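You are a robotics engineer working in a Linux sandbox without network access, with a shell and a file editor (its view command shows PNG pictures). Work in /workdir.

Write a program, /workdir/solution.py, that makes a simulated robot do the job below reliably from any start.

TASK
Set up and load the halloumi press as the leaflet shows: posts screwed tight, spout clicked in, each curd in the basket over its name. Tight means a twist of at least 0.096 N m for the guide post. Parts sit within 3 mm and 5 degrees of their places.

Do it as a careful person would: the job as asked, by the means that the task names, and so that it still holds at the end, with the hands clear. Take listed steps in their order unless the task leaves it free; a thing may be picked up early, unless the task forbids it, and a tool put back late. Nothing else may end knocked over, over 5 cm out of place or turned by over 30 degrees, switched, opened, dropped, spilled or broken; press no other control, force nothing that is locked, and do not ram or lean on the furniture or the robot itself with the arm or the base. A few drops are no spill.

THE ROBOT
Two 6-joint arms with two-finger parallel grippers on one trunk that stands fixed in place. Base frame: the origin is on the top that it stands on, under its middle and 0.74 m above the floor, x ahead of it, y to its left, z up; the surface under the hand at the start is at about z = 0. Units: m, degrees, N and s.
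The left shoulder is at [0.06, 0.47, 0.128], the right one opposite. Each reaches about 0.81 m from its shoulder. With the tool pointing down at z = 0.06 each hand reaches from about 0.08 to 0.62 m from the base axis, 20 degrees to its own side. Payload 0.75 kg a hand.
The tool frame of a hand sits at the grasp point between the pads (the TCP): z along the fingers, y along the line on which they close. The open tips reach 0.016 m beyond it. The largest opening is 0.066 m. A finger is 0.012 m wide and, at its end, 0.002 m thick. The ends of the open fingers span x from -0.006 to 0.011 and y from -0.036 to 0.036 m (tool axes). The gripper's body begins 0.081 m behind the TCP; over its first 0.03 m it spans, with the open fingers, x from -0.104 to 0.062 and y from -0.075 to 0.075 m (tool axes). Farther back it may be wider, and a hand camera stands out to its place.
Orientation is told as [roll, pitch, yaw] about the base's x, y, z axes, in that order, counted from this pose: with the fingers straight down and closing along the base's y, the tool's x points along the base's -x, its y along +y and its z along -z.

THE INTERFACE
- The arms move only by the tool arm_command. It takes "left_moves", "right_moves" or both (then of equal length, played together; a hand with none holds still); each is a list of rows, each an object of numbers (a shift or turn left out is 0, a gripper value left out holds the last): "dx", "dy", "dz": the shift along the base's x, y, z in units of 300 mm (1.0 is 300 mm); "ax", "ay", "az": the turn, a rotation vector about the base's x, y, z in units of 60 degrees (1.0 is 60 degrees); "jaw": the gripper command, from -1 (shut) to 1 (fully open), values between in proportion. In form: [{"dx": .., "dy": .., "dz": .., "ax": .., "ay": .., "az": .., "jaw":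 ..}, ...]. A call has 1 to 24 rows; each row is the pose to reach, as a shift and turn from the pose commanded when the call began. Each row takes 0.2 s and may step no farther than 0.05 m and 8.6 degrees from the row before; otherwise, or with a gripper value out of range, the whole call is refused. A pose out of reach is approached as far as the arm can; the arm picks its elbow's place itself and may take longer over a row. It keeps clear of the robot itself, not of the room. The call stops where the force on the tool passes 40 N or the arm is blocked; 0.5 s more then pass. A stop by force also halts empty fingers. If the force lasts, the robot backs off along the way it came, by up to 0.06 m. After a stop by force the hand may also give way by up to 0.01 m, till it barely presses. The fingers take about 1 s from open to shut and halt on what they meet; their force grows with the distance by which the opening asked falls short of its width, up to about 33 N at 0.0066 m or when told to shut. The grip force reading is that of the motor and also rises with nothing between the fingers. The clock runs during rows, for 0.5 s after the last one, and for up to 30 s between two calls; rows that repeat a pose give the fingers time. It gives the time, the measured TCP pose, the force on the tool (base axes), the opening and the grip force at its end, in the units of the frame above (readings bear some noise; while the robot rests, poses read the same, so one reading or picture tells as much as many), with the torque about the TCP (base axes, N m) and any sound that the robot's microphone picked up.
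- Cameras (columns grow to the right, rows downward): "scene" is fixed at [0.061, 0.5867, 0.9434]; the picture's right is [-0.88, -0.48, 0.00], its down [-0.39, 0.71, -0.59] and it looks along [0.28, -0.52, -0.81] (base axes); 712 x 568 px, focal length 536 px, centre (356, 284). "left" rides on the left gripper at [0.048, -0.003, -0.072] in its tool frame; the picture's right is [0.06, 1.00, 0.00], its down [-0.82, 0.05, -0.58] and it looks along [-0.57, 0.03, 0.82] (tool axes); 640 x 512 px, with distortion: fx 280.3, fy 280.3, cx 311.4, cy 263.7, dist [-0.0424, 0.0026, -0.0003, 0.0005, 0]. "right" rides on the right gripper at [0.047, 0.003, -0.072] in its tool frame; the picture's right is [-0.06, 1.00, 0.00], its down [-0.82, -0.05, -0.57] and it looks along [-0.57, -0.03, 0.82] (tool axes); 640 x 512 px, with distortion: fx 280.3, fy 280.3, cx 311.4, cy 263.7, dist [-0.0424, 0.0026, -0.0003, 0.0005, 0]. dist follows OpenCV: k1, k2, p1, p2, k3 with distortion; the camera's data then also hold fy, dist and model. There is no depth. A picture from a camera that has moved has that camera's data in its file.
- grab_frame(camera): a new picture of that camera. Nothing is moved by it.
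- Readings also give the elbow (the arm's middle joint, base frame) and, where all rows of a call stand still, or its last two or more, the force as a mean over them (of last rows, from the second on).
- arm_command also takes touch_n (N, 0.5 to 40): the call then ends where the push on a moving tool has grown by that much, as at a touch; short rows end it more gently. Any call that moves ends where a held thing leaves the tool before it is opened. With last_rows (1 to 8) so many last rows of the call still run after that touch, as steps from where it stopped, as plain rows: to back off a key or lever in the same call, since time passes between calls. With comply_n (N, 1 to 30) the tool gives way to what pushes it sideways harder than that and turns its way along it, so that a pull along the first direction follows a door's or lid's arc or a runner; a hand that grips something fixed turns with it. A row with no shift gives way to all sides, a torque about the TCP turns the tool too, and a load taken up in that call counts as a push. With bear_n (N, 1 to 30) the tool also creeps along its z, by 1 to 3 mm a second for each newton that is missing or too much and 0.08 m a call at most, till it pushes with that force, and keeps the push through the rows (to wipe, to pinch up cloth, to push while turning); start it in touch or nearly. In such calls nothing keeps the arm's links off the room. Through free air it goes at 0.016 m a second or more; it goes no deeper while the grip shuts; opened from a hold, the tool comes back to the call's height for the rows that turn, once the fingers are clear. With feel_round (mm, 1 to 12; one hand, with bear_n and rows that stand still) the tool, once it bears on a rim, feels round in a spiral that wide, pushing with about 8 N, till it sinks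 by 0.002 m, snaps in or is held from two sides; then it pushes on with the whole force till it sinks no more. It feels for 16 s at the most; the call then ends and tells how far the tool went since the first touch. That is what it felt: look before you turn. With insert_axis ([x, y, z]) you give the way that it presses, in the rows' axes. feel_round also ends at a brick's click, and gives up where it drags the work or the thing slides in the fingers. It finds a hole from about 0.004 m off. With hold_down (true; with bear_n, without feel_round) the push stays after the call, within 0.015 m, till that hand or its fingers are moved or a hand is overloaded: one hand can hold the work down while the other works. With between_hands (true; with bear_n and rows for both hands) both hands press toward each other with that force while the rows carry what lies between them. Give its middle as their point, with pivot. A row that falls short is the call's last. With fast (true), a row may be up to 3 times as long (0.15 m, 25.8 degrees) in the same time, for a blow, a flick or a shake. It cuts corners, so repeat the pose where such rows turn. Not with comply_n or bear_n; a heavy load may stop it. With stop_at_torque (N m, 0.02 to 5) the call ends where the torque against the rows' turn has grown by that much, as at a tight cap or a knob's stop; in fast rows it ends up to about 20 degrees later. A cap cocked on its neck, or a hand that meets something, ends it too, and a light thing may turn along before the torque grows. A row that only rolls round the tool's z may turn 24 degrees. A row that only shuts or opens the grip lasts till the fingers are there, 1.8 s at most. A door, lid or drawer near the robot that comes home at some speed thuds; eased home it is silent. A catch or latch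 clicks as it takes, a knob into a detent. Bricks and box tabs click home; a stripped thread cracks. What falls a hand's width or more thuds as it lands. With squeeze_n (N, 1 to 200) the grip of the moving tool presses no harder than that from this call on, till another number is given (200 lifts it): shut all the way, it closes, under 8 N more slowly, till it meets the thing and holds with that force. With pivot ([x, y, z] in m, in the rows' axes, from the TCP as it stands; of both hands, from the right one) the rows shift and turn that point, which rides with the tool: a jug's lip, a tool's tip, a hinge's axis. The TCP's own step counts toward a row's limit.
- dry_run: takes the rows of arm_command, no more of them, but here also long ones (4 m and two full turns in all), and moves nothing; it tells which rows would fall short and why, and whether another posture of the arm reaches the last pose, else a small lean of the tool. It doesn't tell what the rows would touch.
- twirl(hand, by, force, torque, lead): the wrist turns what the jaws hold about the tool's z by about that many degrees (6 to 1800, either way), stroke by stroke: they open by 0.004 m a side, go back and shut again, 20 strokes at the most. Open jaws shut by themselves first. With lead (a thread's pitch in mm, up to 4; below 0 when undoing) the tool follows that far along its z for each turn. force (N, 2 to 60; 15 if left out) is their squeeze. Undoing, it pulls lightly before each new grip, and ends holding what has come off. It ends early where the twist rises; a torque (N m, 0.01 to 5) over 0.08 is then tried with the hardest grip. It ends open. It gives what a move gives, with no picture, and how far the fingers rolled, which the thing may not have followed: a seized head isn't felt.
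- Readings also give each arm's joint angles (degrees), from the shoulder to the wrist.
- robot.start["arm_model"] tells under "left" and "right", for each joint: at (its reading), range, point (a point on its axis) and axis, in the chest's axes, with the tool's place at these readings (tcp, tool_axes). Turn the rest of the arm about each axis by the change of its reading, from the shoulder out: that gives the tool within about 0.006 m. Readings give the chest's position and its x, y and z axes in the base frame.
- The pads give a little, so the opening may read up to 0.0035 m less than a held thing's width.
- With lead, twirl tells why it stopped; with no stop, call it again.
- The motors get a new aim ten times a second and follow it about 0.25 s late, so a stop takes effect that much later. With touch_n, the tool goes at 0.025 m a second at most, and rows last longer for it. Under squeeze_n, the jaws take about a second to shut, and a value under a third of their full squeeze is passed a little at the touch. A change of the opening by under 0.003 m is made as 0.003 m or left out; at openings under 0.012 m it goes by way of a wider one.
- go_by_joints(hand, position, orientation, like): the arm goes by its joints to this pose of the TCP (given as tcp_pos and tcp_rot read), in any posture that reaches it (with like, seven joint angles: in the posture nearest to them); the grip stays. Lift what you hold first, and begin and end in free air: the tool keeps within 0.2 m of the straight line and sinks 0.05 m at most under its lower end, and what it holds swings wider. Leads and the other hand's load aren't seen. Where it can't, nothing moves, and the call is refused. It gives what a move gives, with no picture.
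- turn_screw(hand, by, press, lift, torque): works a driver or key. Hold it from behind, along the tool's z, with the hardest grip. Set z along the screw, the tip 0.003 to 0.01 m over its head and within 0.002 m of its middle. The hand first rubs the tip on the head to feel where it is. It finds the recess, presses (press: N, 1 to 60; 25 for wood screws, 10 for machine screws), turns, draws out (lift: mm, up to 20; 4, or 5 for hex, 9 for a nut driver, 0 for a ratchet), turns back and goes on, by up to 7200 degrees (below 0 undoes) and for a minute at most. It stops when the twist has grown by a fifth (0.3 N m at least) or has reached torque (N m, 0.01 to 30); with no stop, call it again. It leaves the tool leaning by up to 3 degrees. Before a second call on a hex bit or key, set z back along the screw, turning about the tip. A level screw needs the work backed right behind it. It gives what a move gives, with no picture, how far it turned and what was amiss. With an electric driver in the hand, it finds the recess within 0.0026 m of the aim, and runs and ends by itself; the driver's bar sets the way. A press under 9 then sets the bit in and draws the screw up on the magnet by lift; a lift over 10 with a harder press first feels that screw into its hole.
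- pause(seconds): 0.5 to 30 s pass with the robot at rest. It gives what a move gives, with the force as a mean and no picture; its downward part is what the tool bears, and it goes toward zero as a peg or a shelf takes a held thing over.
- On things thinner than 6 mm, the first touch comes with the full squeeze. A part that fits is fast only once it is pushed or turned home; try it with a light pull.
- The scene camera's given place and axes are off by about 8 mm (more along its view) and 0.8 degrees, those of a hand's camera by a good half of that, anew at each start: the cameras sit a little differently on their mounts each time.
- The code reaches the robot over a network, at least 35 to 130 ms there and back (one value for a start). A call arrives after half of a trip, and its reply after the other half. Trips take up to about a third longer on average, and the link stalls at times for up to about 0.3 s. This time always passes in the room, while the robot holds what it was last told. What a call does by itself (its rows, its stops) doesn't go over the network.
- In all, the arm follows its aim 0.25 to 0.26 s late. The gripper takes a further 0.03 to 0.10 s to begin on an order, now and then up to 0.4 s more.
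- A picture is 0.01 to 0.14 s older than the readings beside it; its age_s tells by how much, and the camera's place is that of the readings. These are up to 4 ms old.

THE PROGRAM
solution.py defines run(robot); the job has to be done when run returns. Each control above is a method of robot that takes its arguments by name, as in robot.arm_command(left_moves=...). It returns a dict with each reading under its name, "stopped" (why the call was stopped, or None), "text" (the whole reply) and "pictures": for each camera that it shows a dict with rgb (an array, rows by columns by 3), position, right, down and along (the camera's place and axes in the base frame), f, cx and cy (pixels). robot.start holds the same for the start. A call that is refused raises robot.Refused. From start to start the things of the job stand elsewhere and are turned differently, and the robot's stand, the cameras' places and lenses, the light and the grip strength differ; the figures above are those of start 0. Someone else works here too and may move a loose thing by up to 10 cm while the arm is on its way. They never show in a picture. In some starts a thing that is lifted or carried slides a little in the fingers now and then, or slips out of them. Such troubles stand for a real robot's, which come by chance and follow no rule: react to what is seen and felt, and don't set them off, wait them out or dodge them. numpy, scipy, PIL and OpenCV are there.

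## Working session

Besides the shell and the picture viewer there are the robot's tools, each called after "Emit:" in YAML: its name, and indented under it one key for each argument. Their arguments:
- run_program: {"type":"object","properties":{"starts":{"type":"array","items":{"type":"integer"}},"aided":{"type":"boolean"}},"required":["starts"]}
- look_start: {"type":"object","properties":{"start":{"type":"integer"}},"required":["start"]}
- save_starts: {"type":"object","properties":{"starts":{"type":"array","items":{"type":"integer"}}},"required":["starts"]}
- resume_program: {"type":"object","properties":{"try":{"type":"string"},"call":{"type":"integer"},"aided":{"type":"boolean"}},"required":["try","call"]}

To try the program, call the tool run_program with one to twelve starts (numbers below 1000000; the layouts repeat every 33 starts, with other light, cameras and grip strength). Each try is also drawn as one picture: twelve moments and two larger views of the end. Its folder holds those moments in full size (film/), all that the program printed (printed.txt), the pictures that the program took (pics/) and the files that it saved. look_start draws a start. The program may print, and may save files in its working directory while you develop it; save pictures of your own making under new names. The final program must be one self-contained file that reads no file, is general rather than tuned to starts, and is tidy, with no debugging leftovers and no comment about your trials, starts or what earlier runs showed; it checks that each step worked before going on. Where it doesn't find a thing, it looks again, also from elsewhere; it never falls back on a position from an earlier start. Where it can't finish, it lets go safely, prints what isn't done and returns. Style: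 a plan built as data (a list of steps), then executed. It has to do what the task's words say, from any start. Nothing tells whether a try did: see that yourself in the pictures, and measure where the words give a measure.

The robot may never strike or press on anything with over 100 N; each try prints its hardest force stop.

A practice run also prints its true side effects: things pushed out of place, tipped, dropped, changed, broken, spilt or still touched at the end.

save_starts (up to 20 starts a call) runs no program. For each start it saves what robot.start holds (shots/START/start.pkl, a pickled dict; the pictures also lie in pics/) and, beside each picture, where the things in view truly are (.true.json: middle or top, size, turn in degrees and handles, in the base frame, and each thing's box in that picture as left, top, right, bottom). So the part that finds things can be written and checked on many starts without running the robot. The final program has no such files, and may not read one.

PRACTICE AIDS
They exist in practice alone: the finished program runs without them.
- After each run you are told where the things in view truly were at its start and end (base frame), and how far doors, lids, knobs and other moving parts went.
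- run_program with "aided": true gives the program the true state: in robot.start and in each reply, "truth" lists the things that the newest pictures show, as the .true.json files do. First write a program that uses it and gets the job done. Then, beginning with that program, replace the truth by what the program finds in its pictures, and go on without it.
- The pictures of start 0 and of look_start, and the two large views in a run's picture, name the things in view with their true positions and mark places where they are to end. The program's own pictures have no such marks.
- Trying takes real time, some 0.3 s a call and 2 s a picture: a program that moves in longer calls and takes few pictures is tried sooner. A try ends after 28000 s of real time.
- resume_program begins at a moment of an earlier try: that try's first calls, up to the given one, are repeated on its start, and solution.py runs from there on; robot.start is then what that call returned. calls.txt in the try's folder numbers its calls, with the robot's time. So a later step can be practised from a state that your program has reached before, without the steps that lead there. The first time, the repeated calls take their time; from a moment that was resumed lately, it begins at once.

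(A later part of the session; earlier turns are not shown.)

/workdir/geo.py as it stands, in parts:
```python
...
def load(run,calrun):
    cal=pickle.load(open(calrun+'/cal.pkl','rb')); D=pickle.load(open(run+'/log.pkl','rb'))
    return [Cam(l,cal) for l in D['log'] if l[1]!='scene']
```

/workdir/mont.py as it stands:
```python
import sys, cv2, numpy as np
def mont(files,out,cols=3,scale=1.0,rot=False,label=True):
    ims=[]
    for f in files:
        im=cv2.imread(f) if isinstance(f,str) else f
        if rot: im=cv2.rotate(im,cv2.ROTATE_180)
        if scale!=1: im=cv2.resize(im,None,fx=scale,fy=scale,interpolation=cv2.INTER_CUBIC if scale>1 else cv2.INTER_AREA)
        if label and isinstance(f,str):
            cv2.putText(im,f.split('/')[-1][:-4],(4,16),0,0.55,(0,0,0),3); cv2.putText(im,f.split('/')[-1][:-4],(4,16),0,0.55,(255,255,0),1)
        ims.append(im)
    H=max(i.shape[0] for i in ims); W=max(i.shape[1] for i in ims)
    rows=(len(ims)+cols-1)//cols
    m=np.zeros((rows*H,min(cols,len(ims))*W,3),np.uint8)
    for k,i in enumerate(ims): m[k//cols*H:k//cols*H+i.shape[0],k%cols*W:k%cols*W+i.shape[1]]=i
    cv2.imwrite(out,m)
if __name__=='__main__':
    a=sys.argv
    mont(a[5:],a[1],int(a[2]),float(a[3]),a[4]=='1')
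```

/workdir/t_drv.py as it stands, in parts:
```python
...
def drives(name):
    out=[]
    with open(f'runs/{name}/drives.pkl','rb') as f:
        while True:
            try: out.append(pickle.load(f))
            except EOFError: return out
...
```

```bash
cd /workdir && cat src/f_finding.py; cat x_dev.py; cat x_e2.py; cat x_e1.py; cat build.py lg.sh
```

```text
# -------------------------------------------------------------------- finding

@dataclass
class Looks:
    """How a kind of thing rests on the table and shows from above."""
    count: int
    rest: np.ndarray
    levels: tuple
    yaws: np.ndarray
    play: dict
    tints: list


def yaws_of(step, span=360):
    return np.arange(0, span, step) * DEG


def resting(kind, pitch, roll=0):
    """The pose in which the kind rests on the table when it is tipped over by so many degrees."""
    T = pose(rotation=about_y(pitch * DEG) @ about_x(roll * DEG))
    return shifted(T, -apply(T, np.vstack(SHAPES[kind].lofts))[:, 2].min() * UP)


TIPPINGS = {"post": [(93.9,)], "cup": [(85.8,), (180,)], "spout": [(-90,), (175,), (0, 90), (0, -90)],
            "basket": [(83.5,), (180,)], "curd": [(85,), (180,)], "follower": [(123.7,), (180,)],
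            "beam": [(90,)], "weight": [(90,)]}
RESTS = {kind: [pose(), *[resting(kind, *angles) for angles in tippings]] for kind, tippings in TIPPINGS.items()}
CURD_TINTS = {"plain": (0.5, -0.23, -0.31), "mint": (0.45, -0.29, -0.08), "chilli": (0.35, 0.03, -0.02)}
LOOKS = {
    "board": Looks(1, pose(), (88, 10), yaws_of(3), dict(x=8, y=8, yaw=3), [(0.17, 0, 0.08)]),
    "leaflet": Looks(1, pose(), (4,), np.arange(-30, 31, 3) * DEG, dict(x=8, y=30, yaw=3), [(0.5, -0.23, -0.31)]),
    "slate": Looks(1, pose(), (4,), yaws_of(3, 180), dict(x=8, y=6, yaw=3), [(-0.25, -0.25, -0.38)]),
    "beam": Looks(1, pose(), (15,), yaws_of(3, 180), dict(x=5, y=8, yaw=2), [(-0.2, 0.04, -0.14)]),
    "curd": Looks(4, pose(), (45,), yaws_of(360), dict(x=5, y=5), list(CURD_TINTS.values())),
    "cup": Looks(1, pose(), (45,), yaws_of(360), dict(x=5, y=5), [(-0.1, -0.2, -0.3)]),
    "weight": Looks(2, pose(), (32,), yaws_of(360), dict(x=5, y=5), [(-0.55, -0.18, -0.29)]),
    "basket": Looks(4, pose(), (32,), yaws_of(360), dict(x=5, y=5), [(-0.3, -0.09, 0.1)]),
    "follower": Looks(4, pose(), (10, 32), yaws_of(360), dict(x=5, y=5), [(0.22, -0.05, 0.05)]),
    "post": Looks(2, RESTS["post"][1], (15,), yaws_of(6), dict(x=8, y=5, z=1, pitch=1, yaw=5), [(0.0, 0.02, 0.18)]),
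    "spout": Looks(1, pose(), (10,), yaws_of(10), dict(x=5, y=5, yaw=8),
                   [(-0.5, 0.36, 0.2), (-0.2, 0.25, 0.1), (0.3, 0.15, 0.0), (0.45, -0.15, -0.2)]),
}
UNEVEN = dict(z=4, roll=14, pitch=14)
TINT_SPREAD = np.array([0.3, 0.08, 0.1], np.float32)
FLOORS = (2, 10, DECK + 3)
TRUST = (0, 0.55, 0.8, 1)
CELL = 2.5 * MM
SCENERY = ("board", "leaflet", "slate")
LEAST_MERIT = {"leaflet": 0.2, "slate": 0.3, "board": 0.3, "spout": 0.65}
TABLE_TOP = np.array([[-0.05, -0.72], [0.84, 0.72]])


def likeness(tint, kinds):
    """From 0 to 1: how like one of these tints, and how unlike the table's, each tint is."""
    own, table = [np.min([(((tint - np.float32(kind)) / TINT_SPREAD) ** 2).sum(-1) for kind in group], 0)
                  for group in (kinds, [(-0.15, 0, 0), (0.1, 0, 0)])]
    return (table + 0.2) / (table + 0.6) / (1 + own / 4) ** 2


def learn_table_tint(arm, views):
    grid = np.stack(np.meshgrid(np.arange(0.1, 0.7, 0.02), np.arange(-0.6, 0.6, 0.02), [0.0]), -1)[:, :, 0]
    tints = []
    for view in views:
        pixels, shown = view.shows(grid)
        tints.append(view.tint(pixels)[shown & (norm(grid - view.eye) < 0.5)])
    arm.table_tint = arm.table_tint + np.median(np.vstack(tints), 0)


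class TopView:
    """The pictures laid over each other on level planes, in which only edges at that height coincide."""

    def __init__(self, views, area, screens=()):
        self.views, self.corner, self.screens, self.levels = views, area[0], screens, {}
        self.grid = np.stack(np.meshgrid(*[np.arange(*ends, CELL) for ends in area.T]), -1)

    def shadow(self, view, height):
        """Where the screens hide the plane at this height."""
        mask = np.zeros(self.grid.shape[:2], np.uint8)
        for screen in self.screens:
            for loft in screen.shape.lofts:
                corners = apply(screen.pose, loft) - view.eye
                depth = view.eye[2] - height
                if corners[:, 2].max() > -depth:
                    cast = view.eye[:2] + corners[:, :2] * depth / (-corners[:, 2:]).clip(0.02, depth)
                    cv2.fillConvexPoly(mask, cv2.convexHull(((cast - self.corner) / CELL).astype(np.int32)), 1)
        return mask > 0

    def level(self, millimetres):
        """The mean tint, and the mean edge strength as a vector of twice the edge's angle."""
        if millimetres not in self.levels:
            points = np.dstack([self.grid, np.full(self.grid.shape[:2], millimetres * MM)]).astype(np.float32)
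            sums = np.zeros((*points.shape[:2], 6), np.float32)
            for view in self.views:
                pixels, shown = view.shows(points)
                rays = (view.eye - points).astype(np.float32)
                weight = (shown & ~self.shadow(view, millimetres * MM)) * (rays[..., 2] / (rays ** 2).sum(2) ** 1.5) ** 2
                colour = view.sample(pixels)
                dx, dy = [cv2.Sobel(colour, -1, *axis, scale=0.125) / (colour[..., :1] + 30) for axis in ((1, 0), (0, 1))]
                edge = np.dstack([(dx * dx - dy * dy).sum(2), 2 * (dx * dy).sum(2)])
                edge /= norm(edge)[..., None] + 0.03 ** 2
                sums += np.dstack([view.tint(pixels), edge, np.ones_like(weight)]) * weight[..., None]
            means = sums[..., :5] / (sums[..., 5:] + 1)
            self.levels[millimetres] = means[..., :3], cv2.GaussianBlur(means[..., 3:], (0, 0), 0.8)
        return self.levels[millimetres]

    def candidates(self, kind, count, looks, floor=0):
        """The poses at which the kind's outline and tint match best, on a floor so many millimetres high."""
        shape, rest = SHAPES[kind], looks.rest
        facing = shape.normals @ rest[2, :3] > 0.05
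        shown = (facing[:, 0] != facing[:, 1]) | (shape.crease & facing.any(1))
        points, tangents = apply(rest, shape.points[shown]), shape.tangents[shown] @ rest[:3, :3].T
        gaps = np.abs(points[:, 2:] - np.array(looks.levels) * MM)
        shown = (gaps.min(1) < 9 * MM) & (np.abs(tangents[:, 2]) < 0.7)
        points, tangents, level = points[shown], tangents[shown], gaps.argmin(1)[shown]
        skin = apply(rest, shape.skin)
        skin = skin[np.abs(skin[:, 2] - looks.levels[0] * MM) < 25 * MM]
        middle = skin.mean(0) * [1, 1, 0]
        half = int(norm((np.vstack([points, skin]) - middle)[:, :2]).max() / CELL) + 2

        def correlate(image, places, weights, yaw):
            kernel = np.zeros((2 * half + 1, 2 * half + 1), np.float32)
            cells = np.rint((places - middle) @ about_z(yaw).T / CELL).astype(int) + half
            np.add.at(kernel, (cells[:, 1], cells[:, 0]), weights)
            return cv2.filter2D(image, -1, kernel, borderType=cv2.BORDER_CONSTANT)

        tint = likeness(self.level(floor + looks.levels[0])[0], looks.tints)
        best, best_yaw = np.zeros((2, *tint.shape))
        for yaw in looks.yaws:
            angles = 2 * (np.arctan2(tangents[:, 1], tangents[:, 0]) + yaw) + np.pi
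            edges = sum(correlate(self.level(floor + height)[1][..., i], points[level == k], wave(angles[level == k]), yaw)
                        for k, height in enumerate(looks.levels) for i, wave in enumerate((np.cos, np.sin)))
            score = edges / len(points) * (0.2 + correlate(tint, skin, 1 / len(skin), yaw))
            best, best_yaw = np.maximum(best, score), np.where(score > best, yaw, best_yaw)
        poses = []
        for _ in range(count):
            cell = np.unravel_index(best.argmax(), best.shape)
            for flip in (0, np.pi)[:1 + (len(looks.yaws) > 1 and shape.radius < 0.1)]:
                poses.append(pose((*self.grid[cell], floor * MM), about_z(best_yaw[cell] + flip)) @ shifted(rest, -middle))
            best[norm(self.grid - self.grid[cell]) < 0.02] = 0
        return poses


def nearest_views(views, point, count):
    shown = [view for view in views if view.shows(point[None, None])[1].all()]
    return sorted(shown, key=lambda view: norm(view.eye - point))[:count]


def tints_of(thing, views, others=()):
    """Tints of the thing's skin where the pictures show it."""
    skin = apply(thing.pose, thing.shape.skin[::1 + len(thing.shape.skin) // 400])
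    tints = [np.zeros((0, 3))]
    for view in views:
        pixels, shown = view.shows(skin[None])
        shown &= ~view.hidden(skin, [(body.shape, body.pose) for body in (thing, *others)])
        tints.append(view.tint(pixels)[shown])
    return np.vstack(tints)


def merit_of(thing, found, views, others):
    """How well a fitted thing matches the pictures, by the share of its edges that was found and by its tint."""
    tints = tints_of(thing, views, others)
    return found * (0.7 + likeness(tints, LOOKS[thing.kind].tints).mean()) if len(tints) else 0.0


def flavour_of(curd, views, others):
    _, red, yellow = tints_of(curd, nearest_views(views, curd.centre, 4), others).T
    if len(red) == 0:
        return curd.flavour
    return "mint" if np.percentile(yellow - red, 80) > 0.16 else "chilli" if np.percentile(red, 80) > 0.03 else "plain"


def name_patch(board, y):
    """A grid of points over the name under the ring at y."""
    across, up = np.meshgrid(np.sign(y) * NAME_Y[abs(y)] + np.arange(-21, 21, 0.5), np.arange(66, 79, 0.5))
    return apply(board.pose, np.dstack([np.full(up.shape, FRONT), across, up]) * MM)


def redness_of_ink(patch, view):
    """How much redder the letters in the patch are than the wood round them."""
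    tints = view.tint(view.project(patch)).reshape(-1, 3)
    dark, light = np.array_split(tints[tints[:, 0].argsort()], 4)[::3]
    ink = dark.mean(0) - light.mean(0)
    return ink[1] / max(-ink[0], 0.2)


def share_on_slate(kind, T, others):
    """How much of the thing's underside lies over the slate."""
    skin = apply(T, SHAPES[kind].skin)
    underside = skin[skin[:, 2] < skin[:, 2].min() + 8 * MM]
    return max([np.mean((np.abs(apply(inverse(slate.pose), underside)) < slate.shape.skin.max(0) + 2 * MM)[:, :2].all(1))
                for slate in others if slate.kind == "slate"], default=0.0)


def fit_near(kind, T, views, play, others):
    """The thing fitted to the pictures within the play round this pose, and how well it matches them."""
    shape = SHAPES[kind]
    views = nearest_views(views, apply(T, shape.centre), 8 if shape.radius > 0.1 else 4)
    spread = spread_of(**play, axes=about_z(heading(T @ inverse(LOOKS[kind].rest))), pivot=T[:3, :3] @ shape.centre)
    T = search(shape, T, views, spread, others)
    T, found = refine(shape, T, views, T, spread / 2, others)
    thing = Thing(kind, T)
    return thing, merit_of(thing, found, views, others)


def overlaps(thing, other):
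    """Whether the two would take up much the same place, as seen from above."""
    if "slate" in (thing.kind, other.kind) or norm(thing.centre - other.centre) > thing.shape.radius + other.shape.radius:
        return False
    small, large = sorted((thing, other), key=lambda body: body.shape.radius)
    gaps = cKDTree(apply(large.pose, large.shape.skin)[:, :2]).query(apply(small.pose, small.shape.skin)[:, :2])[0]
    return np.mean(gaps < 3 * MM) > 0.4


def find_things(views, wanted, known):
    """Looks for the wanted numbers of each kind among the known things. Gives those that it is sure of."""
    screens = [thing for thing in known if thing.kind in SCENERY]
    top, fits, found = TopView(views, TABLE_TOP, screens), [], []
    for kind, count in wanted.items():
        for T in top.candidates(kind, count + 4, LOOKS[kind]):
            share = share_on_slate(kind, T, screens)
            play = LOOKS[kind].play | (UNEVEN if 0 < share < 0.65 else {})
            fits.append(fit_near(kind, shifted(T, SLATE_TOP * MM * min(1, 2 * share) * UP), views, play, screens))
    for thing, merit in sorted(fits, key=lambda fit: -fit[1]):
        taken = sum(other.kind == thing.kind for other in found) == wanted[thing.kind]
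        if merit > LEAST_MERIT.get(thing.kind, 0.45) and not taken and not any(overlaps(thing, other) for other in known + found):
            found.append(thing)
    for curd in (thing for thing in found if thing.kind == "curd"):
        curd.flavour = flavour_of(curd, views, [other for other in known + found if other is not curd])
    return found


def looks_at_rest(kind, rest):
    """How the kind shows from above when it rests like this."""
    if np.allclose(rest, LOOKS[kind].rest):
        return LOOKS[kind]
    top, turns = int(apply(rest, SHAPES[kind].skin)[:, 2].max() / MM), Thing(kind, rest).turns
    return replace(LOOKS[kind], rest=rest, levels=range(top - 3, 0, -12), yaws=yaws_of(6 if turns else 360),
                   play=dict(x=6, y=6, yaw=5 * turns))


def find_stray(thing, views, known, middle, reach):
    """The best fit, and its merit, of a thing that was moved or fell: at its last pose, or in any rest on the table
    or the board within the reach round the middle. It counts for less if few pictures show it, or of another flavour."""
    kind, screens = thing.kind, [other for other in known if other.kind in SCENERY]
    board = next(other for other in screens if other.kind == "board")
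    top = TopView(views, (middle[:2] + [[-reach], [reach]]).clip(*TABLE_TOP), screens)
    fits = [fit_near(kind, thing.pose, views, dict(x=6, y=6, yaw=4 * thing.turns) | UNEVEN, known)]
    for rest, floor in itertools.product(RESTS[kind], FLOORS):
        looks = looks_at_rest(kind, rest)
        for T in top.candidates(kind, 3, looks, floor):
            on_board = (np.abs(apply(inverse(board.pose), Thing(kind, T).centre))[:2] < DECK_HALF).all()
            if on_board == (floor > DECK):
                fit = fit_near(kind, T, views, looks.play | UNEVEN, known)
                fits += [fit] * (not any(overlaps(fit[0], other) for other in known if other is not board))
    fits = [(fit, merit * TRUST[len(nearest_views(views, fit.centre, 3))]
             * (0.5 if thing.flavour and thing.flavour != flavour_of(fit, views, known) else 1)) for fit, merit in fits]
    return max(fits, key=lambda fit: fit[1])
# ---- dev harness
import pickle, os, re, time, copy, traceback
np.set_printoptions(precision=1,suppress=True,linewidth=190)
START=int(re.search(r'start(\d+)',os.getcwd()).group(1)) if 'start' in os.getcwd() else -1
RUN=os.path.basename(os.getcwd())
S6=np.repeat([1e3,1/DEG],3)
class Counted:
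    def __init__(s,robot,n=0): s.__dict__.update(r=robot,n=n,start=robot.start,Refused=robot.Refused)
    def __getattr__(s,k):
        f=getattr(s.r,k)
        def g(*a,**kw):
            s.__dict__['n']+=1; return f(*a,**kw)
        return g
ROBOT=None
def say(*a):
    with open('log.txt','a') as f: print('[%d]'%ROBOT.n,*a,file=f)
def shout(*a): say(*a); print('[%d]'%ROBOT.n,*a,flush=True)
def armstate(a): return {k:v for k,v in a.__dict__.items() if k not in('robot','reply','cargo')}
def save(shop,label=''):
    os.makedirs('/workdir/state',exist_ok=True)
    d=dict(arms=[armstate(a) for a in shop.arms],things=[dict(t.__dict__) for t in shop.things],extra=dict(names=shop.names,carried=None,busy=None),parts={PLAN.index(k):shop.things.index(v) for k,v in shop.parts.items()},seated=[PLAN.index(k) for k in shop.seated])
    pickle.dump(d,open(f'/workdir/state/{RUN}_{ROBOT.n}.pkl','wb')); say('SAVED',label)
def restore(robot,run,n):
    global ROBOT
    ROBOT=Counted(robot,n); d=pickle.load(open(f'/workdir/state/{run}_{n}.pkl','rb'))
    shop=Workshop.__new__(Workshop); shop.arms=[]; shop.__dict__.update(d['extra'])
    for s in d['arms']:
        a=Arm.__new__(Arm); a.__dict__.update(s); a.cargo=None; a.robot=ROBOT; a.read(robot.start); shop.arms.append(a)
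    shop.things=[Thing(**t) for t in d['things']]; shop.parts={PLAN[k]:shop.things[v] for k,v in d['parts'].items()}
    shop.seated={PLAN[k] for k in d['seated']}
    return shop
def fresh(robot):
    global ROBOT
    ROBOT=Counted(robot); return Workshop(ROBOT)
def overlay(v,items,name,others=()):
    P=[v.project(apply(T,s.points[v.outline(s,T,others)])) for s,T in items]
    A=np.vstack(P) if sum(map(len,P)) else np.array([[320,256.]])
    half=int(np.clip(np.ptp(A,axis=0).max()/2+35,90,256)); c=(A.min(0)+A.max(0))/2
    x0=int(np.clip(c[0]-half,0,640-2*half)); y0=int(np.clip(c[1]-half,0,512-2*half)); scale=260/half
    im=cv2.resize(v.rgb[y0:y0+2*half,x0:x0+2*half,::-1],(520,520),interpolation=cv2.INTER_CUBIC)
    for p in P:
        for u in (p-[x0,y0]+.5)*scale-.5: cv2.circle(im,(int(round(u[0]*8)),int(round(u[1]*8))),5,(255,255,0),-1,cv2.LINE_AA,3)
    os.makedirs('ov',exist_ok=True); cv2.imwrite(f'ov/{name}.jpg',cv2.rotate(im,cv2.ROTATE_180))
_look=Arm.look
def look(a):
    v=_look(a); v.call=ROBOT.n; return v
Arm.look=look
_best=best_fit
def best_fit(shape,T,views,doubt,plays,others):
    U,found=_best(shape,T,views,doubt,plays,others)
    kind=([k for k,s in SHAPES.items() if s is shape]+['board'])[0]; st=traceback.extract_stack()
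    caller=[f.name for f in st[:-1] if f.name not in('refit','board_shift','<genexpr>','<listcomp>')][-1]
    d=twist_between(T,U); A=views[0].tool[:3,:3] if caller=='fit_in_hand' else np.eye(3)
    c=shape.centre if kind!='board' else apply(inverse(T),np.mean([v.tool[:3,3] for v in views],0))
    say('   ',caller,kind,'found %.2f'%found,'moved',np.r_[(apply(U,c)-apply(T,c))@A,d[3:]@A]*S6)
    with open('fits.pkl','ab') as f: pickle.dump(dict(n=ROBOT.n,caller=caller,kind=kind,T=T,U=U,found=found,doubt=doubt,plays=plays,views=[dict(call=v.call,hand=v.arm.hand,tool=v.tool,pose=v.pose,opening=v.opening) for v in views],others=[(o.kind,o.pose) for o in others]),f)
    for i,v in enumerate(views[-2:]): overlay(v,[(shape,U)],'%04d_%s_%s%s'%(ROBOT.n,kind,caller,'_%d'%v.call if caller in('measure','find_again','locate_board') else ''),others)
    return U,found
def state(a): return 'w %.1f f %.1f F %s M %s'%(a.opening*1e3,a.reply[a.hand+'_finger_force'],np.array(a.reply[a.hand+'_wrist_force']),a.reply[a.hand+'_moment'])
_send=Arm.send
def send(a,c,**o):
    try: _send(a,c,**o)
    finally:
        for line in a.reply['text'].split('\n'):
            if line.strip() and not re.match('time:|(left|right)(_| joints allow)|chest |stops so far',line): say('   !!',line[:200])
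Arm.send=send
_balk=Arm.balk
def balk(a,reason): say('   BALK',a.hand,reason,'q',a.q/DEG,'tcp',a.tool[:3,3]*1e3,state(a)); _balk(a,reason)
Arm.balk=balk
_grip=Arm.grip
def peek(a,kind,U,label):
    v=a.look(); T,f=_best(SHAPES[kind],U,[v],spread_of(1.5,1.5,.3,.5,.5,.1),[spread_of(3,3)],[])
    say('    peek',label,kind,'%.2f'%f,twist_between(U,T)*S6,state(a)); overlay(v,[(SHAPES[kind],U)],'%04d_%s_%s'%(ROBOT.n,kind,label)); return T
_let_go=Hands.let_go
PEEK=None
def let_go(s):
    global PEEK
    a=s.busy[0]; t=a.cargo
    PEEK=(t.kind,t.pose) if t is not None and t.kind in('curd','follower') and a.holding else None
    try: _let_go(s)
    finally:
        if PEEK: peek(a,*PEEK,'away')
        PEEK=None
Hands.let_go=let_go
def grip(a,o,*s,**k):
    if PEEK: peek(a,*PEEK,'held')
    _grip(a,o,*s,**k)
    if PEEK: peek(a,*PEEK,'open')
    if o==0: say('    grip',state(a))
Arm.grip=grip
_settle=Arm.settle
def settle(a,T,tip,*r,**k):
    m0=a.miss(T,tip); n=ROBOT.n; TRACE.clear()
    try: _settle(a,T,tip,*r,**k)
    finally: say('    settle',m0[:3]*1e3,'->',a.miss(T,tip)*S6,'in',ROBOT.n-n,*(['trace',np.array(TRACE)[:,:3].ravel()*1e3] if len(TRACE)>4 else []))
Arm.settle=settle
_lower=Hands.lower
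def lower(s,a,T,way,foot,end,arc):
    n=ROBOT.n; TRACE.clear(); g=_lower(s,a,T,way,foot,end,arc); say('    lower to %.0f: %.1f'%(end*1e3,g*1e3),'lateral',np.array(TRACE)[:,:2].ravel()*1e3 if TRACE else '','z',np.array(TRACE)[:,2]*1e3 if TRACE else '','rot',a.miss(T,foot)[3:]/DEG,state(a)); return g
TRACE=[]; _inch=Arm.inch
def inch(a,T,tip,arc,free=True): _inch(a,T,tip,arc,free); TRACE.append(a.miss(T,tip))
Arm.inch=inch
Hands.lower=lower
def describe(t,leg): say(t.kind,t.flavour,t.centre*1e3,leg.arm.hand,'tilt %.0f/%.0f'%(lean(-t.pose@leg.grasp.tool)/DEG,lean(-leg.target@leg.grasp.tool)/DEG),'pinch',apply(leg.grasp.tool,leg.grasp.pinch)*1e3,'cost %.1f'%leg.cost,'->',leg.target[:3,3]*1e3,'final' if leg.final else '')
def dump(arms,views,name,**more):
    A={a.hand:armstate(a) for a in arms}
    V=[{**v.__dict__,'arm':v.arm.hand,'colour':None,'rgb':cv2.imencode('.png',v.rgb)[1]} for v in views]
    pickle.dump(dict(arms=A,views=V,**more),open(name,'wb'))
_calibrate=calibrate
def calibrate(arms,views):
    e=_calibrate(arms,views); say('calibrated %.2f'%e); dump(arms,views,'survey.pkl'); return e
_take=Hands.take
def take(s,t,leg): describe(t,leg); _take(s,t,leg)
Hands.take=take
_drive=Arm.drive
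def drive(a,T,free=True,relax=True):
    q0,c0,f0=a.q,a.command,a.friction
    _drive(a,T,free,relax)
    with open('drives.pkl','ab') as f: pickle.dump(dict(n=ROBOT.n,hand=a.hand,q0=q0,c0=c0,T=T[-2:],rows=len(T),q1=a.q,c1=a.command,f=f0,free=free,relax=relax,load=a.load,offsets=a.offsets,caller=traceback.extract_stack()[-2].name),f)
    if not relax: say('    stroke Mz %.2f'%a.twist,'w %.1f'%(a.opening*1e3),'off',a.miss(a.tool_at(T[-1]),STROKE_PINCH)[:3]*1e3)
    elif a.load<0: say('    press',a.load,a.miss(a.tool_at(T[-1]),STROKE_PINCH)*S6,state(a))
Arm.drive=drive
_merit=merit_of
def merit_of(t,found,views,others):
    m=_merit(t,found,views,others)
    if traceback.extract_stack()[-2].name=='refit': say('      merit %.2f'%m)
    return m
_measure=Workshop.measure
def measure(s,step,count):
    r=_measure(s,step,count); t=s.parts[step]; m=inverse(step.place(s.board))@t.pose
    say('    PLACE',t.kind,np.r_[apply(m,t.shape.centre)-t.shape.centre,turn_of(m[:3,:3])]*S6,'misfit %.2f'%r,'board',s.board.pose[:2,3]*1e3,'%.2f'%(heading(s.board.pose)/DEG)); return r
Workshop.measure=measure
_fit=Workshop.fit
def fit(s,step,tol):
    try: _fit(s,step,tol)
    except Trouble as e: shout('TROUBLE step',PLAN.index(step),e); raise
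Workshop.fit=fit
for _n in ('free_hands','locate_board','find_again','set_down','stand_down','make_room'):
    def _w(s,*a,_f=getattr(Workshop,_n),_n=_n):
        say('  --',_n,*[t.kind for t in a if hasattr(t,'kind')])
        try: _f(s,*a)
        except Trouble as e: shout('  FAILED',_n,e); raise
    setattr(Workshop,_n,_w)
def work(shop,steps):
    try:
        for i in steps:
            step=PLAN[i]; say('=== STEP',i,step.kind,'friction',*[np.round(a.friction/DEG,2).tolist() for a in shop.arms]); save(shop)
            shop.complete(step)
        save(shop); shout('DONE')
    except (Trouble,Defeat) as e: shout('GIVEN UP',i,e)
    finally: shop.stand_down()
# dev: full runs with truth log; in some starts the harness itself drops things on the way
import random
DROPS={1:[0,1,2,3,4,5],2:[0,2,3,4,5,6],3:[1,2,3,4,7],4:[8,10,12,13,16,17],6:[9,11,14,15,16,18]}.get(START%33,[])*(START<66)
STEPS=range(len(PLAN)) if not DROPS else range(4,len(PLAN)) if min(DROPS)>=8 else sorted(DROPS)
RND=random.Random(START); NOW=[None]
_go=Table.go
def go(s,arm,goal):
    if not(arm.cargo and NOW[0] in DROPS): return _go(s,arm,goal)
    DROPS.remove(NOW[0]); P=np.vstack(route(arm,goal,s.relief(arm.cargo))); arm.follow(P[:max(3,int(len(P)*RND.uniform(.2,1)))])
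    shout('DROP',arm.cargo.kind,arm.cargo.centre*1e3,'lean %.0f'%(lean(arm.cargo.pose)/DEG)); arm.grip(WIDEST); arm.balk('the held thing left the tool')
Table.go=go
_stray=find_stray
def find_stray(t,views,known,middle,reach):
    f,m=_stray(t,views,known,middle,reach); say('    stray',t.kind,'reach %.2f merit %.2f'%(reach,m),f.centre*1e3,'lean %.0f'%(lean(f.pose)/DEG))
    for v in nearest_views(views,f.centre,1): overlay(v,[(f.shape,f.pose)],'%04d_%s_stray_%d'%(ROBOT.n,t.kind,v.call),known)
    dump([v.arm for v in views],views,'stray_%04d.pkl'%ROBOT.n,thing=dict(t.__dict__),known=[dict(k.__dict__) for k in known],middle=middle,reach=reach)
    return f,m
class Logged:
    def __init__(s,r): s.__dict__.update(r=r,start=r.start,Refused=r.Refused)
    def __getattr__(s,k):
        f=getattr(s.r,k)
        def g(*a,**kw):
            out=f(*a,**kw)
            if out.get('truth'):
                with open('truth.pkl','ab') as o: pickle.dump((ROBOT.n,NOW[0],out['truth']),o)
            return out
        return g
def run(robot):
    shop=fresh(Logged(robot)); shop.survey(); shop.read_names(); say(shop.names,[(t.flavour,t.lost) for t in shop.all_of('curd')])
    test=bool(DROPS)
    try:
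        for i in STEPS:
            NOW[0]=i; say('=== STEP',i,PLAN[i].kind); save(shop)
            try: shop.complete(PLAN[i])
            except (Trouble,Defeat) as e:
                shout('GIVEN UP',i,e)
                if not test: return
                shop.stand_down()
                if i>=8: return
                for t in [t for t in shop.things if t.lost]: t.lost=False; shop.parts[PLAN[i]]=t
        NOW[0]=19; save(shop); shout('DONE')
        if not test:
            for i in (12,13,14,15,8,11,2,3): say('FINAL',i,'%.2f'%shop.measure(PLAN[i],2))
    finally: shop.stand_down()
def run(robot):
    shop=fresh(robot); shop.survey(); shop.read_names(); say(shop.names,[(t.flavour,t.lost) for t in shop.all_of('curd')])
    work(shop,range(len(PLAN)))
import glob,sys
src=''.join(open(f).read() for f in sorted(glob.glob('/workdir/src/*.py'))).rstrip()+'\n'
open('/workdir/core.py','w').write(src)
if len(sys.argv)>1:
    extra=''.join('\n\n'+open(f).read() for f in sys.argv[1:] if f!='final')
    open('/workdir/solution.py','w').write(src+extra)
lg () 
{ 
    awk -v a=$2 -v b=$3 '{n=substr($1,2)+0; if(n>=a&&n<=b)print}' runs/$1/log.txt | awk '{$1=$1};1' | cut -c1-230
}
```

```bash
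cd /workdir && . ./lg.sh; lg 033_start35 380 470 | grep -v "settle\|merit 0" | cut -c1-200 | head -50; echo ......; lg 033_start35 1540 1640 | grep -v "settle\|  merit" | cut -c1-200 | head -60
```

```text
[387] find_again post found 0.26 moved [ 3.1 -4. -1.2 0. 0. -2.7]
[387] -- find_again post
[435] cup [359.3 2.6 36. ] right tilt 21/10 pinch [ 0. -0. 22.] cost 11.7 -> [ 172.9 -125. 22.8]
[435] TROUBLE step 2 the right arm has no clear way
[435] -- free_hands
[435] -- locate_board
[449] locate_board board found 0.84 moved [ 0.2 -0.1 -1.1 0. 0. 0. ]
[449] locate_board board found 0.84 moved [ 0. -0. -1.1 0. 0. 0. ]
[449] cup [359.4 2.6 36. ] right tilt 21/10 pinch [-0. 0. 22.] cost 11.5 -> [ 172.9 -125. 22.8]
[449] TROUBLE step 2 the right arm has no clear way
[449] -- free_hands
[449] -- locate_board
[465] locate_board board found 0.84 moved [-0.1 -0.1 -1.1 0. 0. -0. ]
[465] locate_board board found 0.85 moved [ 0. -0.1 -1. 0. 0. 0. ]
[465] cup [359.4 2.7 36. ] right tilt 21/10 pinch [ 0. -0. 22.] cost 11.7 -> [ 172.9 -125. 22.8]
[465] TROUBLE step 2 the right arm has no clear way
[465] -- free_hands
[465] -- locate_board
......
[1547] locate_board board found 0.82 moved [-0.1 -0.2 -1.1 0. -0. -0.1]
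[1547] locate_board board found 0.82 moved [-0. -0.1 -1.1 0. -0. -0. ]
[1547] basket [75.3 84.5 17.8] left tilt 32/32 pinch [ 0. 0. 32.] cost 5.6 -> [454.2 -18.2 86. ] final
[1555] sight basket found 0.69 moved [ 6.5 -2.4 -4.5 0. 0. 0. ]
[1555] merit 0.65
[1559] sight basket found 0.94 moved [ 5.8 -0.7 1.7 -0. 0. -0. ]
[1559] merit 0.84
[1562] grip w 53.5 f 9.7 F [-0.1 0.5 0.9] M [-0.07, 0.11, -0.05]
[1564] fit_in_hand basket found 0.97 moved [ 1. 0.3 -4.1 -0. 1.9 -0. ]
[1569] fit_in_hand basket found 0.98 moved [ 0.5 0.5 -0.6 -0.1 0.2 0. ]
[1569] aim board found 0.81 moved [ 0.7 0.5 -1.1 0. 0. -0.1]
[1580] lower to 0: -5.0 lateral [-0.4 0.3 0.5 -2. 0.6 -1.5 1.3 -2.7] z [-4.1 7.8 7.8 7.9] rot [-1.4 -1.3 0.1] w 45.8 f 9.9 F [-3.4 5. -0.3] M [-0.03, -0.07, -0.07]
[1598] measure board found 0.83 moved [-0.4 0.3 -1.7 0.1 0. 0.1]
[1598] measure board found 0.84 moved [-0.1 -0. -1.4 0. -0. -0. ]
[1598] measure board found 0.84 moved [ 0.2 -0.7 -1.4 0. 0. -0. ]
[1598] measure basket found 0.70 moved [-5. 1.7 -2.5 0.2 -1.4 -0. ]
[1598] merit 0.69
[1598] PLACE basket [-4.8 2.2 -2.5 0.1 -1.4 -0. ] misfit 1.82 board [450.6 15.2] 5.62
[1615] measure board found 0.78 moved [ 0.1 -0.5 -0.9 -0. -0. -0. ]
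[1615] measure board found 0.79 moved [-0.2 0.5 -0.9 -0. 0. 0.1]
[1615] measure board found 0.79 moved [ 0.1 -0.1 -1.3 0. -0. -0.1]
[1615] measure board found 0.85 moved [ 0.1 -0.2 -0.8 0. 0. -0. ]
[1615] measure basket found 0.61 moved [ -7.6 4.8 -7.2 -10.9 -13. -0. ]
[1615] merit 0.60
[1615] PLACE basket [ -7.1 5.5 -7.2 -12.1 -11.9 -0. ] misfit 3.40 board [450.7 14.7] 5.61
[1615] TROUBLE step 6 the basket doesn't sit in its place
[1615] -- free_hands
[1615] -- locate_board
[1622] FAILED locate_board no hand can get a look
[1622] -- free_hands
[1622] -- locate_board
[1629] FAILED locate_board no hand can get a look
[1629] -- free_hands
[1629] -- locate_board
[1636] FAILED locate_board no hand can get a look
[1636] -- free_hands
[1636] -- locate_board
```

```bash
cd /workdir && . ./lg.sh; lg 033_start35 1570 1600 | cut -c1-220 | head; echo; lg 033_start35 1615 1640 | cut -c1-220; echo; lg 033_start35 840 900 | grep -v "settle\|  merit" | cut -c1-200 | head -30; ls state | grep 033_start35; cat dv.py; sed -n '1618,1626p' runs/033_start35/calls.txt | cut -c1-250
```

```text
[1576] settle [ 1.1 3.6 -21.6] -> [-0.2 -0.2 -1.9 -0.4 0.4 0.1] in 7 trace [ 0.1 0.8 -2. -0.1 0.7 -2. 0. 0.7 -2. -0.2 -0.5 -2. -0.2 -0.2 -1.9]
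[1580] lower to 0: -5.0 lateral [-0.4 0.3 0.5 -2. 0.6 -1.5 1.3 -2.7] z [-4.1 7.8 7.8 7.9] rot [-1.4 -1.3 0.1] w 45.8 f 9.9 F [-3.4 5. -0.3] M [-0.03, -0.07, -0.07]
[1587] settle [ 1.3 -2.7 5.5] -> [-0.2 -0.8 2.2 0.1 -0.1 -0. ] in 7
[1598] measure board found 0.83 moved [-0.4 0.3 -1.7 0.1 0. 0.1]
[1598] measure board found 0.84 moved [-0.1 -0. -1.4 0. -0. -0. ]
[1598] measure board found 0.84 moved [ 0.2 -0.7 -1.4 0. 0. -0. ]
[1598] measure basket found 0.70 moved [-5. 1.7 -2.5 0.2 -1.4 -0. ]
[1598] merit 0.69
[1598] PLACE basket [-4.8 2.2 -2.5 0.1 -1.4 -0. ] misfit 1.82 board [450.6 15.2] 5.62

[1615] measure board found 0.78 moved [ 0.1 -0.5 -0.9 -0. -0. -0. ]
[1615] measure board found 0.79 moved [-0.2 0.5 -0.9 -0. 0. 0.1]
[1615] measure board found 0.79 moved [ 0.1 -0.1 -1.3 0. -0. -0.1]
[1615] measure board found 0.85 moved [ 0.1 -0.2 -0.8 0. 0. -0. ]
[1615] measure basket found 0.61 moved [ -7.6 4.8 -7.2 -10.9 -13. -0. ]
[1615] merit 0.60
[1615] PLACE basket [ -7.1 5.5 -7.2 -12.1 -11.9 -0. ] misfit 3.40 board [450.7 14.7] 5.61
[1615] TROUBLE step 6 the basket doesn't sit in its place
[1615] -- free_hands
[1615] -- locate_board
[1622] FAILED locate_board no hand can get a look
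[1622] -- free_hands
[1622] -- locate_board
[1629] FAILED locate_board no hand can get a look
[1629] -- free_hands
[1629] -- locate_board
[1636] FAILED locate_board no hand can get a look
[1636] -- free_hands
[1636] -- locate_board

[843] locate_board board found 0.85 moved [-0. -0.2 -0.9 0. -0. 0. ]
[843] locate_board board found 0.85 moved [-0. -0. -0.9 0. -0. 0. ]
[843] spout [324.2 137.6 8.4] left tilt 55/42 pinch [14. 0. 8.] cost 25.4 -> [277. -65. 0.]
[852] sight spout found 0.80 moved [-0.4 -1.2 0.4 -0. 0. 0.1]
[852] merit 0.94
[854] sight spout found 0.85 moved [ 0.2 0.4 -0.1 0. -0. -0.2]
[854] merit 1.06
[857] grip w 23.3 f 33.1 F [ 0.5 -2.9 -0.5] M [0.05, -0.06, 0.02]
[859] fit_in_hand spout found 0.83 moved [ 0.1 0.5 0.9 0.6 -3.1 -0.4]
[865] fit_in_hand spout found 0.85 moved [ 1.2 0.1 -0.2 -0.2 0.1 -0. ]
[868] lower to 0: 0.2 lateral [-0.5 0.5 0.1 0.5] z [-0.8 -0.2] rot [ 0.1 -0.3 0.1] w 23.3 f 33.6 F [ 0.4 -3.8 -1.7] M [0.07, 0.03, 0.04]
[871] spout [285. -65.5 25.1] right tilt 6/84 pinch [14. 0. 8.] cost 11.7 -> [400.6 9.7 66.5] final
[874] TROUBLE step 3 the right arm has no clear way
[874] -- free_hands
[874] -- locate_board
[887] locate_board board found 0.85 moved [-0. 0.2 -1.1 0. 0. -0. ]
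[887] locate_board board found 0.84 moved [ 0. -0.1 -1.1 0. 0. -0. ]
[887] spout [285. -65.5 25.1] right tilt 6/84 pinch [14. 0. 8.] cost 11.7 -> [400.6 10. 66.5] final
[887] TROUBLE step 3 the right arm has no clear way
[887] -- free_hands
[887] -- locate_board
033_start35_1258.pkl
033_start35_1316.pkl
033_start35_1657.pkl
033_start35_271.pkl
033_start35_565.pkl
033_start35_64.pkl
033_start35_987.pkl
import pickle, types, json, glob, time
from core import *
import core
np.set_printoptions(precision=2,suppress=True,linewidth=170)
def unpack(D):
    arms={}
    for h,d in D['arms'].items():
        a=Arm.__new__(Arm); a.__dict__.update(d); arms[h]=a
    views=[]
    for d in D['views']:
        v=View.__new__(View); v.__dict__.update(d); v.arm=arms[d['arm']]; v.rgb=cv2.imdecode(d['rgb'],1)
        v.colour=cv2.GaussianBlur(v.rgb.astype(np.float32),(0,0),0.6)@OPPONENT.T; v.locate(); views.append(v)
    return arms,views
def load(s):
    f=sorted(glob.glob(f'/workdir/runs/*_start{s}/survey.pkl'))[-1]
    return unpack(pickle.load(open(f,'rb')))
def truth(s):
    out={}
    for f in glob.glob(f'/workdir/shots/{s%33}/pics/*.true.json'):
        d=json.load(open(f))
        for t in (d if isinstance(d,list) else d.get('things',d)):
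            p=t['centre']; out[(t['name'],tuple(np.round(p,2)))]=t
    return list(out.values())
def overlay(v,items,scale=3,half=None,others=(),flip=True,centre=None):
    P=[v.project(apply(T,s.points[v.outline(s,T,others)])) for s,T in items]
    A=np.vstack(P) if sum(map(len,P)) else np.array([[320,256.]])
    if half is None: x0,y0,w,h=0,0,640,512
    else:
        c=(A.min(0)+A.max(0))/2 if centre is None else centre; x0=int(np.clip(c[0]-half,0,640-2*half)); y0=int(np.clip(c[1]-half,0,512-2*half)); w=h=2*half
    im=cv2.resize(v.rgb[y0:y0+h,x0:x0+w,::-1],None,fx=scale,fy=scale,interpolation=cv2.INTER_CUBIC)
    for p in P:
        for u in (p-[x0,y0]+.5)*scale-.5: cv2.circle(im,(int(round(u[0]*8)),int(round(u[1]*8))),7 if scale>1.4 else 3,(255,255,0),-1,cv2.LINE_AA,3)
    return cv2.rotate(im,cv2.ROTATE_180) if flip else im
from mont import mont
def state(run,n):
    d=pickle.load(open(f'/workdir/state/{run}_{n}.pkl','rb')); arms=[]
    for s in d['arms']:
        a=Arm.__new__(Arm); a.__dict__.update(s); arms.append(a)
    return arms,[Thing(**t) for t in d['things']]
def pic_view(arms,f,opening=0.066):
    j=json.load(open(f.replace('.png','.json'))); a=arms[0 if 'left' in f.split('/')[-1] else 1]
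    j['rgb']=np.ascontiguousarray(cv2.imread(f)[:,:,::-1]); a.opening=opening
    return View(a,j,camera_pose(j))
1618 4931.4 s arm_command
1619 4935.0 s arm_command
1620 4935.0 s grab_frame
1621 4938.8 s arm_command
1622 4942.3 s arm_command
1623 4946.8 s arm_command
1624 4951.0 s arm_command
1625 4955.2 s arm_command
1626 4955.3 s grab_frame
```

```bash
cd /workdir && python3 mont.py /tmp/m.png 3 0.8 0 $(ls runs/033_start35/ov/15[5-9]*basket* runs/033_start35/ov/161*basket* | tail -9) && ls runs/033_start35/ov/15[5-9]*basket* runs/033_start35/ov/161*basket* | tail -9 | xargs -n1 basename | tr '\n' ' '; python3 - <<'E'
import pickle,numpy as np
np.set_printoptions(precision=2,suppress=True,linewidth=200)
f=open('/workdir/runs/033_start35/drives.pkl','rb')
while True:
    try: d=pickle.load(f)
    except EOFError: break
    if 1570<=d['n']<=1588 or 1616<=d['n']<=1626:
        D=180/np.pi
        print(d['n'],d['hand'],d['caller'],'q0',d['q0']*D,'want',(d['T'][-1]-d['q0'])*D,'got',(d['q1']-d['q0'])*D)
E
```

```text
1555_basket_sight.jpg 1559_basket_sight.jpg 1564_basket_fit_in_hand.jpg 1569_basket_fit_in_hand.jpg 1598_basket_measure_1593.jpg 1598_basket_measure_1598.jpg 1615_basket_measure_1609.jpg 1615_basket_measure_1615.jpg 1570 left follow q0 [-50.47  34.25  61.95  -3.8   48.38   5.68] want [ 0.33  1.09  1.82 -0.29 -1.69  0.58] got [ 0.14  0.28  1.57 -0.34 -2.04  0.65]
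1571 left follow q0 [-50.33  34.53  63.53  -4.14  46.34   6.33] want [ 0.19  0.81  0.24  0.05  0.35 -0.08] got [ 0.11  0.69  0.19  0.02  0.12 -0.05]
1572 left inch q0 [-50.22  35.23  63.72  -4.12  46.46   6.28] want [ 0.    0.13  0.    0.33  0.29 -0.29] got [-0.06 -0.07  0.1   0.34  0.05 -0.29]
1573 left inch q0 [-50.28  35.16  63.82  -3.78  46.51   6.  ] want [ 0.    0.16  0.    0.23  0.12 -0.19] got [-0.06  0.02 -0.03  0.33 -0.01 -0.28]
1574 left inch q0 [-50.34  35.18  63.79  -3.45  46.5    5.72] want [ 0.    0.15  0.    0.13  0.16 -0.11] got [ 0.01 -0.01  0.02 -0.06 -0.   -0.03]
1575 left inch q0 [-50.33  35.17  63.81  -3.52  46.5    5.69] want [ 0.    0.15  0.    0.17  0.14 -0.06] got [-0.01  0.01 -0.14  0.39  0.4  -0.2 ]
1576 left inch q0 [-50.34  35.18  63.67  -3.13  46.9    5.49] want [ 0.    0.2   0.   -0.16 -0.11  0.09] got [ 0.03  0.12 -0.23 -0.19  0.22  0.48]
1577 left inch q0 [-50.32  35.3   63.44  -3.32  47.11   5.97] want [ 0.    0.38  0.   -0.07 -0.09 -0.31] got [ 0.03  0.13 -0.26 -0.09  0.13 -0.41]
1578 left inch q0 [-50.29  35.43  63.19  -3.41  47.25   5.56] want [ 0.    0.74  0.   -0.07  0.01  0.19] got [ 0.15  1.42 -0.06 -0.3   0.46  0.3 ]
1579 left inch q0 [-50.14  36.85  63.12  -3.71  47.71   5.86] want [ 0.   -0.65  0.   -0.35 -0.37  0.38] got [ 0.07 -0.05  0.16 -0.43 -0.28  0.44]
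1580 left inch q0 [-50.07  36.8   63.28  -4.14  47.43   6.3 ] want [ 0.   -0.67  0.   -0.19 -0.26  0.17] got [ 0.07 -0.18  0.25 -0.16  0.13  0.17]
1581 left follow q0 [-50.    36.63  63.54  -4.3   47.56   6.47] want [-0.13 -0.95  1.29  0.12 -2.25 -0.07] got [-0.01 -0.42  1.2  -0.07 -1.88  0.24]
1582 left follow q0 [-50.01  36.2   64.74  -4.37  45.68   6.71] want [-0.13 -0.52  0.08  0.18 -0.37 -0.31] got [-0.1  -0.3   0.54  0.08 -0.24 -0.3 ]
1583 left follow q0 [-50.11  35.9   65.28  -4.29  45.44   6.41] want [-0.03 -0.22 -0.45  0.1  -0.14 -0.02] got [ 0.02  0.01 -0.06 -0.11 -0.05  0.17]
1584 left inch q0 [-50.09  35.91  65.22  -4.39  45.4    6.58] want [ 0.   -0.4   0.   -0.03 -0.54  0.02] got [ 0.05  0.02 -0.03 -0.22 -0.37  0.03]
1585 left inch q0 [-50.04  35.93  65.19  -4.61  45.02   6.61] want [ 0.   -0.4   0.    0.   -0.13  0.15] got [ 0.01 -0.02  0.11 -0.04 -0.29  0.04]
1586 left inch q0 [-50.03  35.91  65.29  -4.65  44.74   6.66] want [ 0.   -0.43  0.    0.    0.04  0.15] got [-0.   -0.22  0.04  0.37  0.36 -0.03]
1587 left inch q0 [-50.04  35.69  65.33  -4.28  45.09   6.63] want [ 0.   -0.23  0.   -0.36 -0.37  0.17] got [ 0.02 -0.01 -0.07 -0.17 -0.2  -0.03]
1616 right follow q0 [ 34.45  27.83  65.39  28.97  66.06 142.56] want [-22.82 -21.69  14.18 -13.37  17.07 -65.79] got [-22.75 -21.72  14.32 -13.36  16.62 -65.87]
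1617 right follow q0 [11.7   6.1  79.71 15.62 82.68 76.69] want [-26.7  -25.27  16.41 -15.62  20.37 -76.69] got [-26.64 -25.47  16.74 -15.81  20.22 -76.87]
1618 left follow q0 [ 15.02 -19.32  96.38   0.03 102.97  -0.  ] want [-25.63  22.58 -14.36 -10.36 -16.18 -18.33] got [-25.81  22.45 -13.75 -10.33 -16.59 -18.31]
1619 left follow q0 [-10.8    3.13  82.63 -10.31  86.38 -18.31] want [-21.82  19.52 -12.95  -8.93 -13.48 -15.76] got [-21.67  19.75 -13.2   -8.98 -13.5  -15.68]
1621 left follow q0 [-32.47  22.88  69.43 -19.28  72.88 -33.99] want [ 21.94 -19.43  12.34   8.91  13.94  15.71] got [ 22.   -19.73  12.67   8.97  13.71  15.79]
1622 left follow q0 [-10.47   3.15  82.1  -10.32  86.6  -18.2 ] want [ 25.47 -22.32  14.03  10.32  16.45  18.2 ] got [ 25.62 -22.29  13.69  10.14  16.78  18.3 ]
1623 left follow q0 [ 15.15 -19.14  95.79  -0.18 103.37   0.09] want [-21.24  16.18 -12.76   2.06  -5.9   42.67] got [-21.38  16.26 -12.71   2.04  -5.67  42.54]
1624 left follow q0 [-6.23 -2.88 83.08  1.86 97.7  42.64] want [-21.02  16.03 -12.74   2.07  -6.09  42.61] got [-20.88  16.01 -12.89   2.16  -6.13  42.79]
1625 left follow q0 [-27.11  13.13  70.19   4.02  91.57  85.42] want [-21.2   16.07 -12.51   1.96  -5.81  42.13] got [-21.13  16.31 -12.93   1.93  -5.47  42.1 ]
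```

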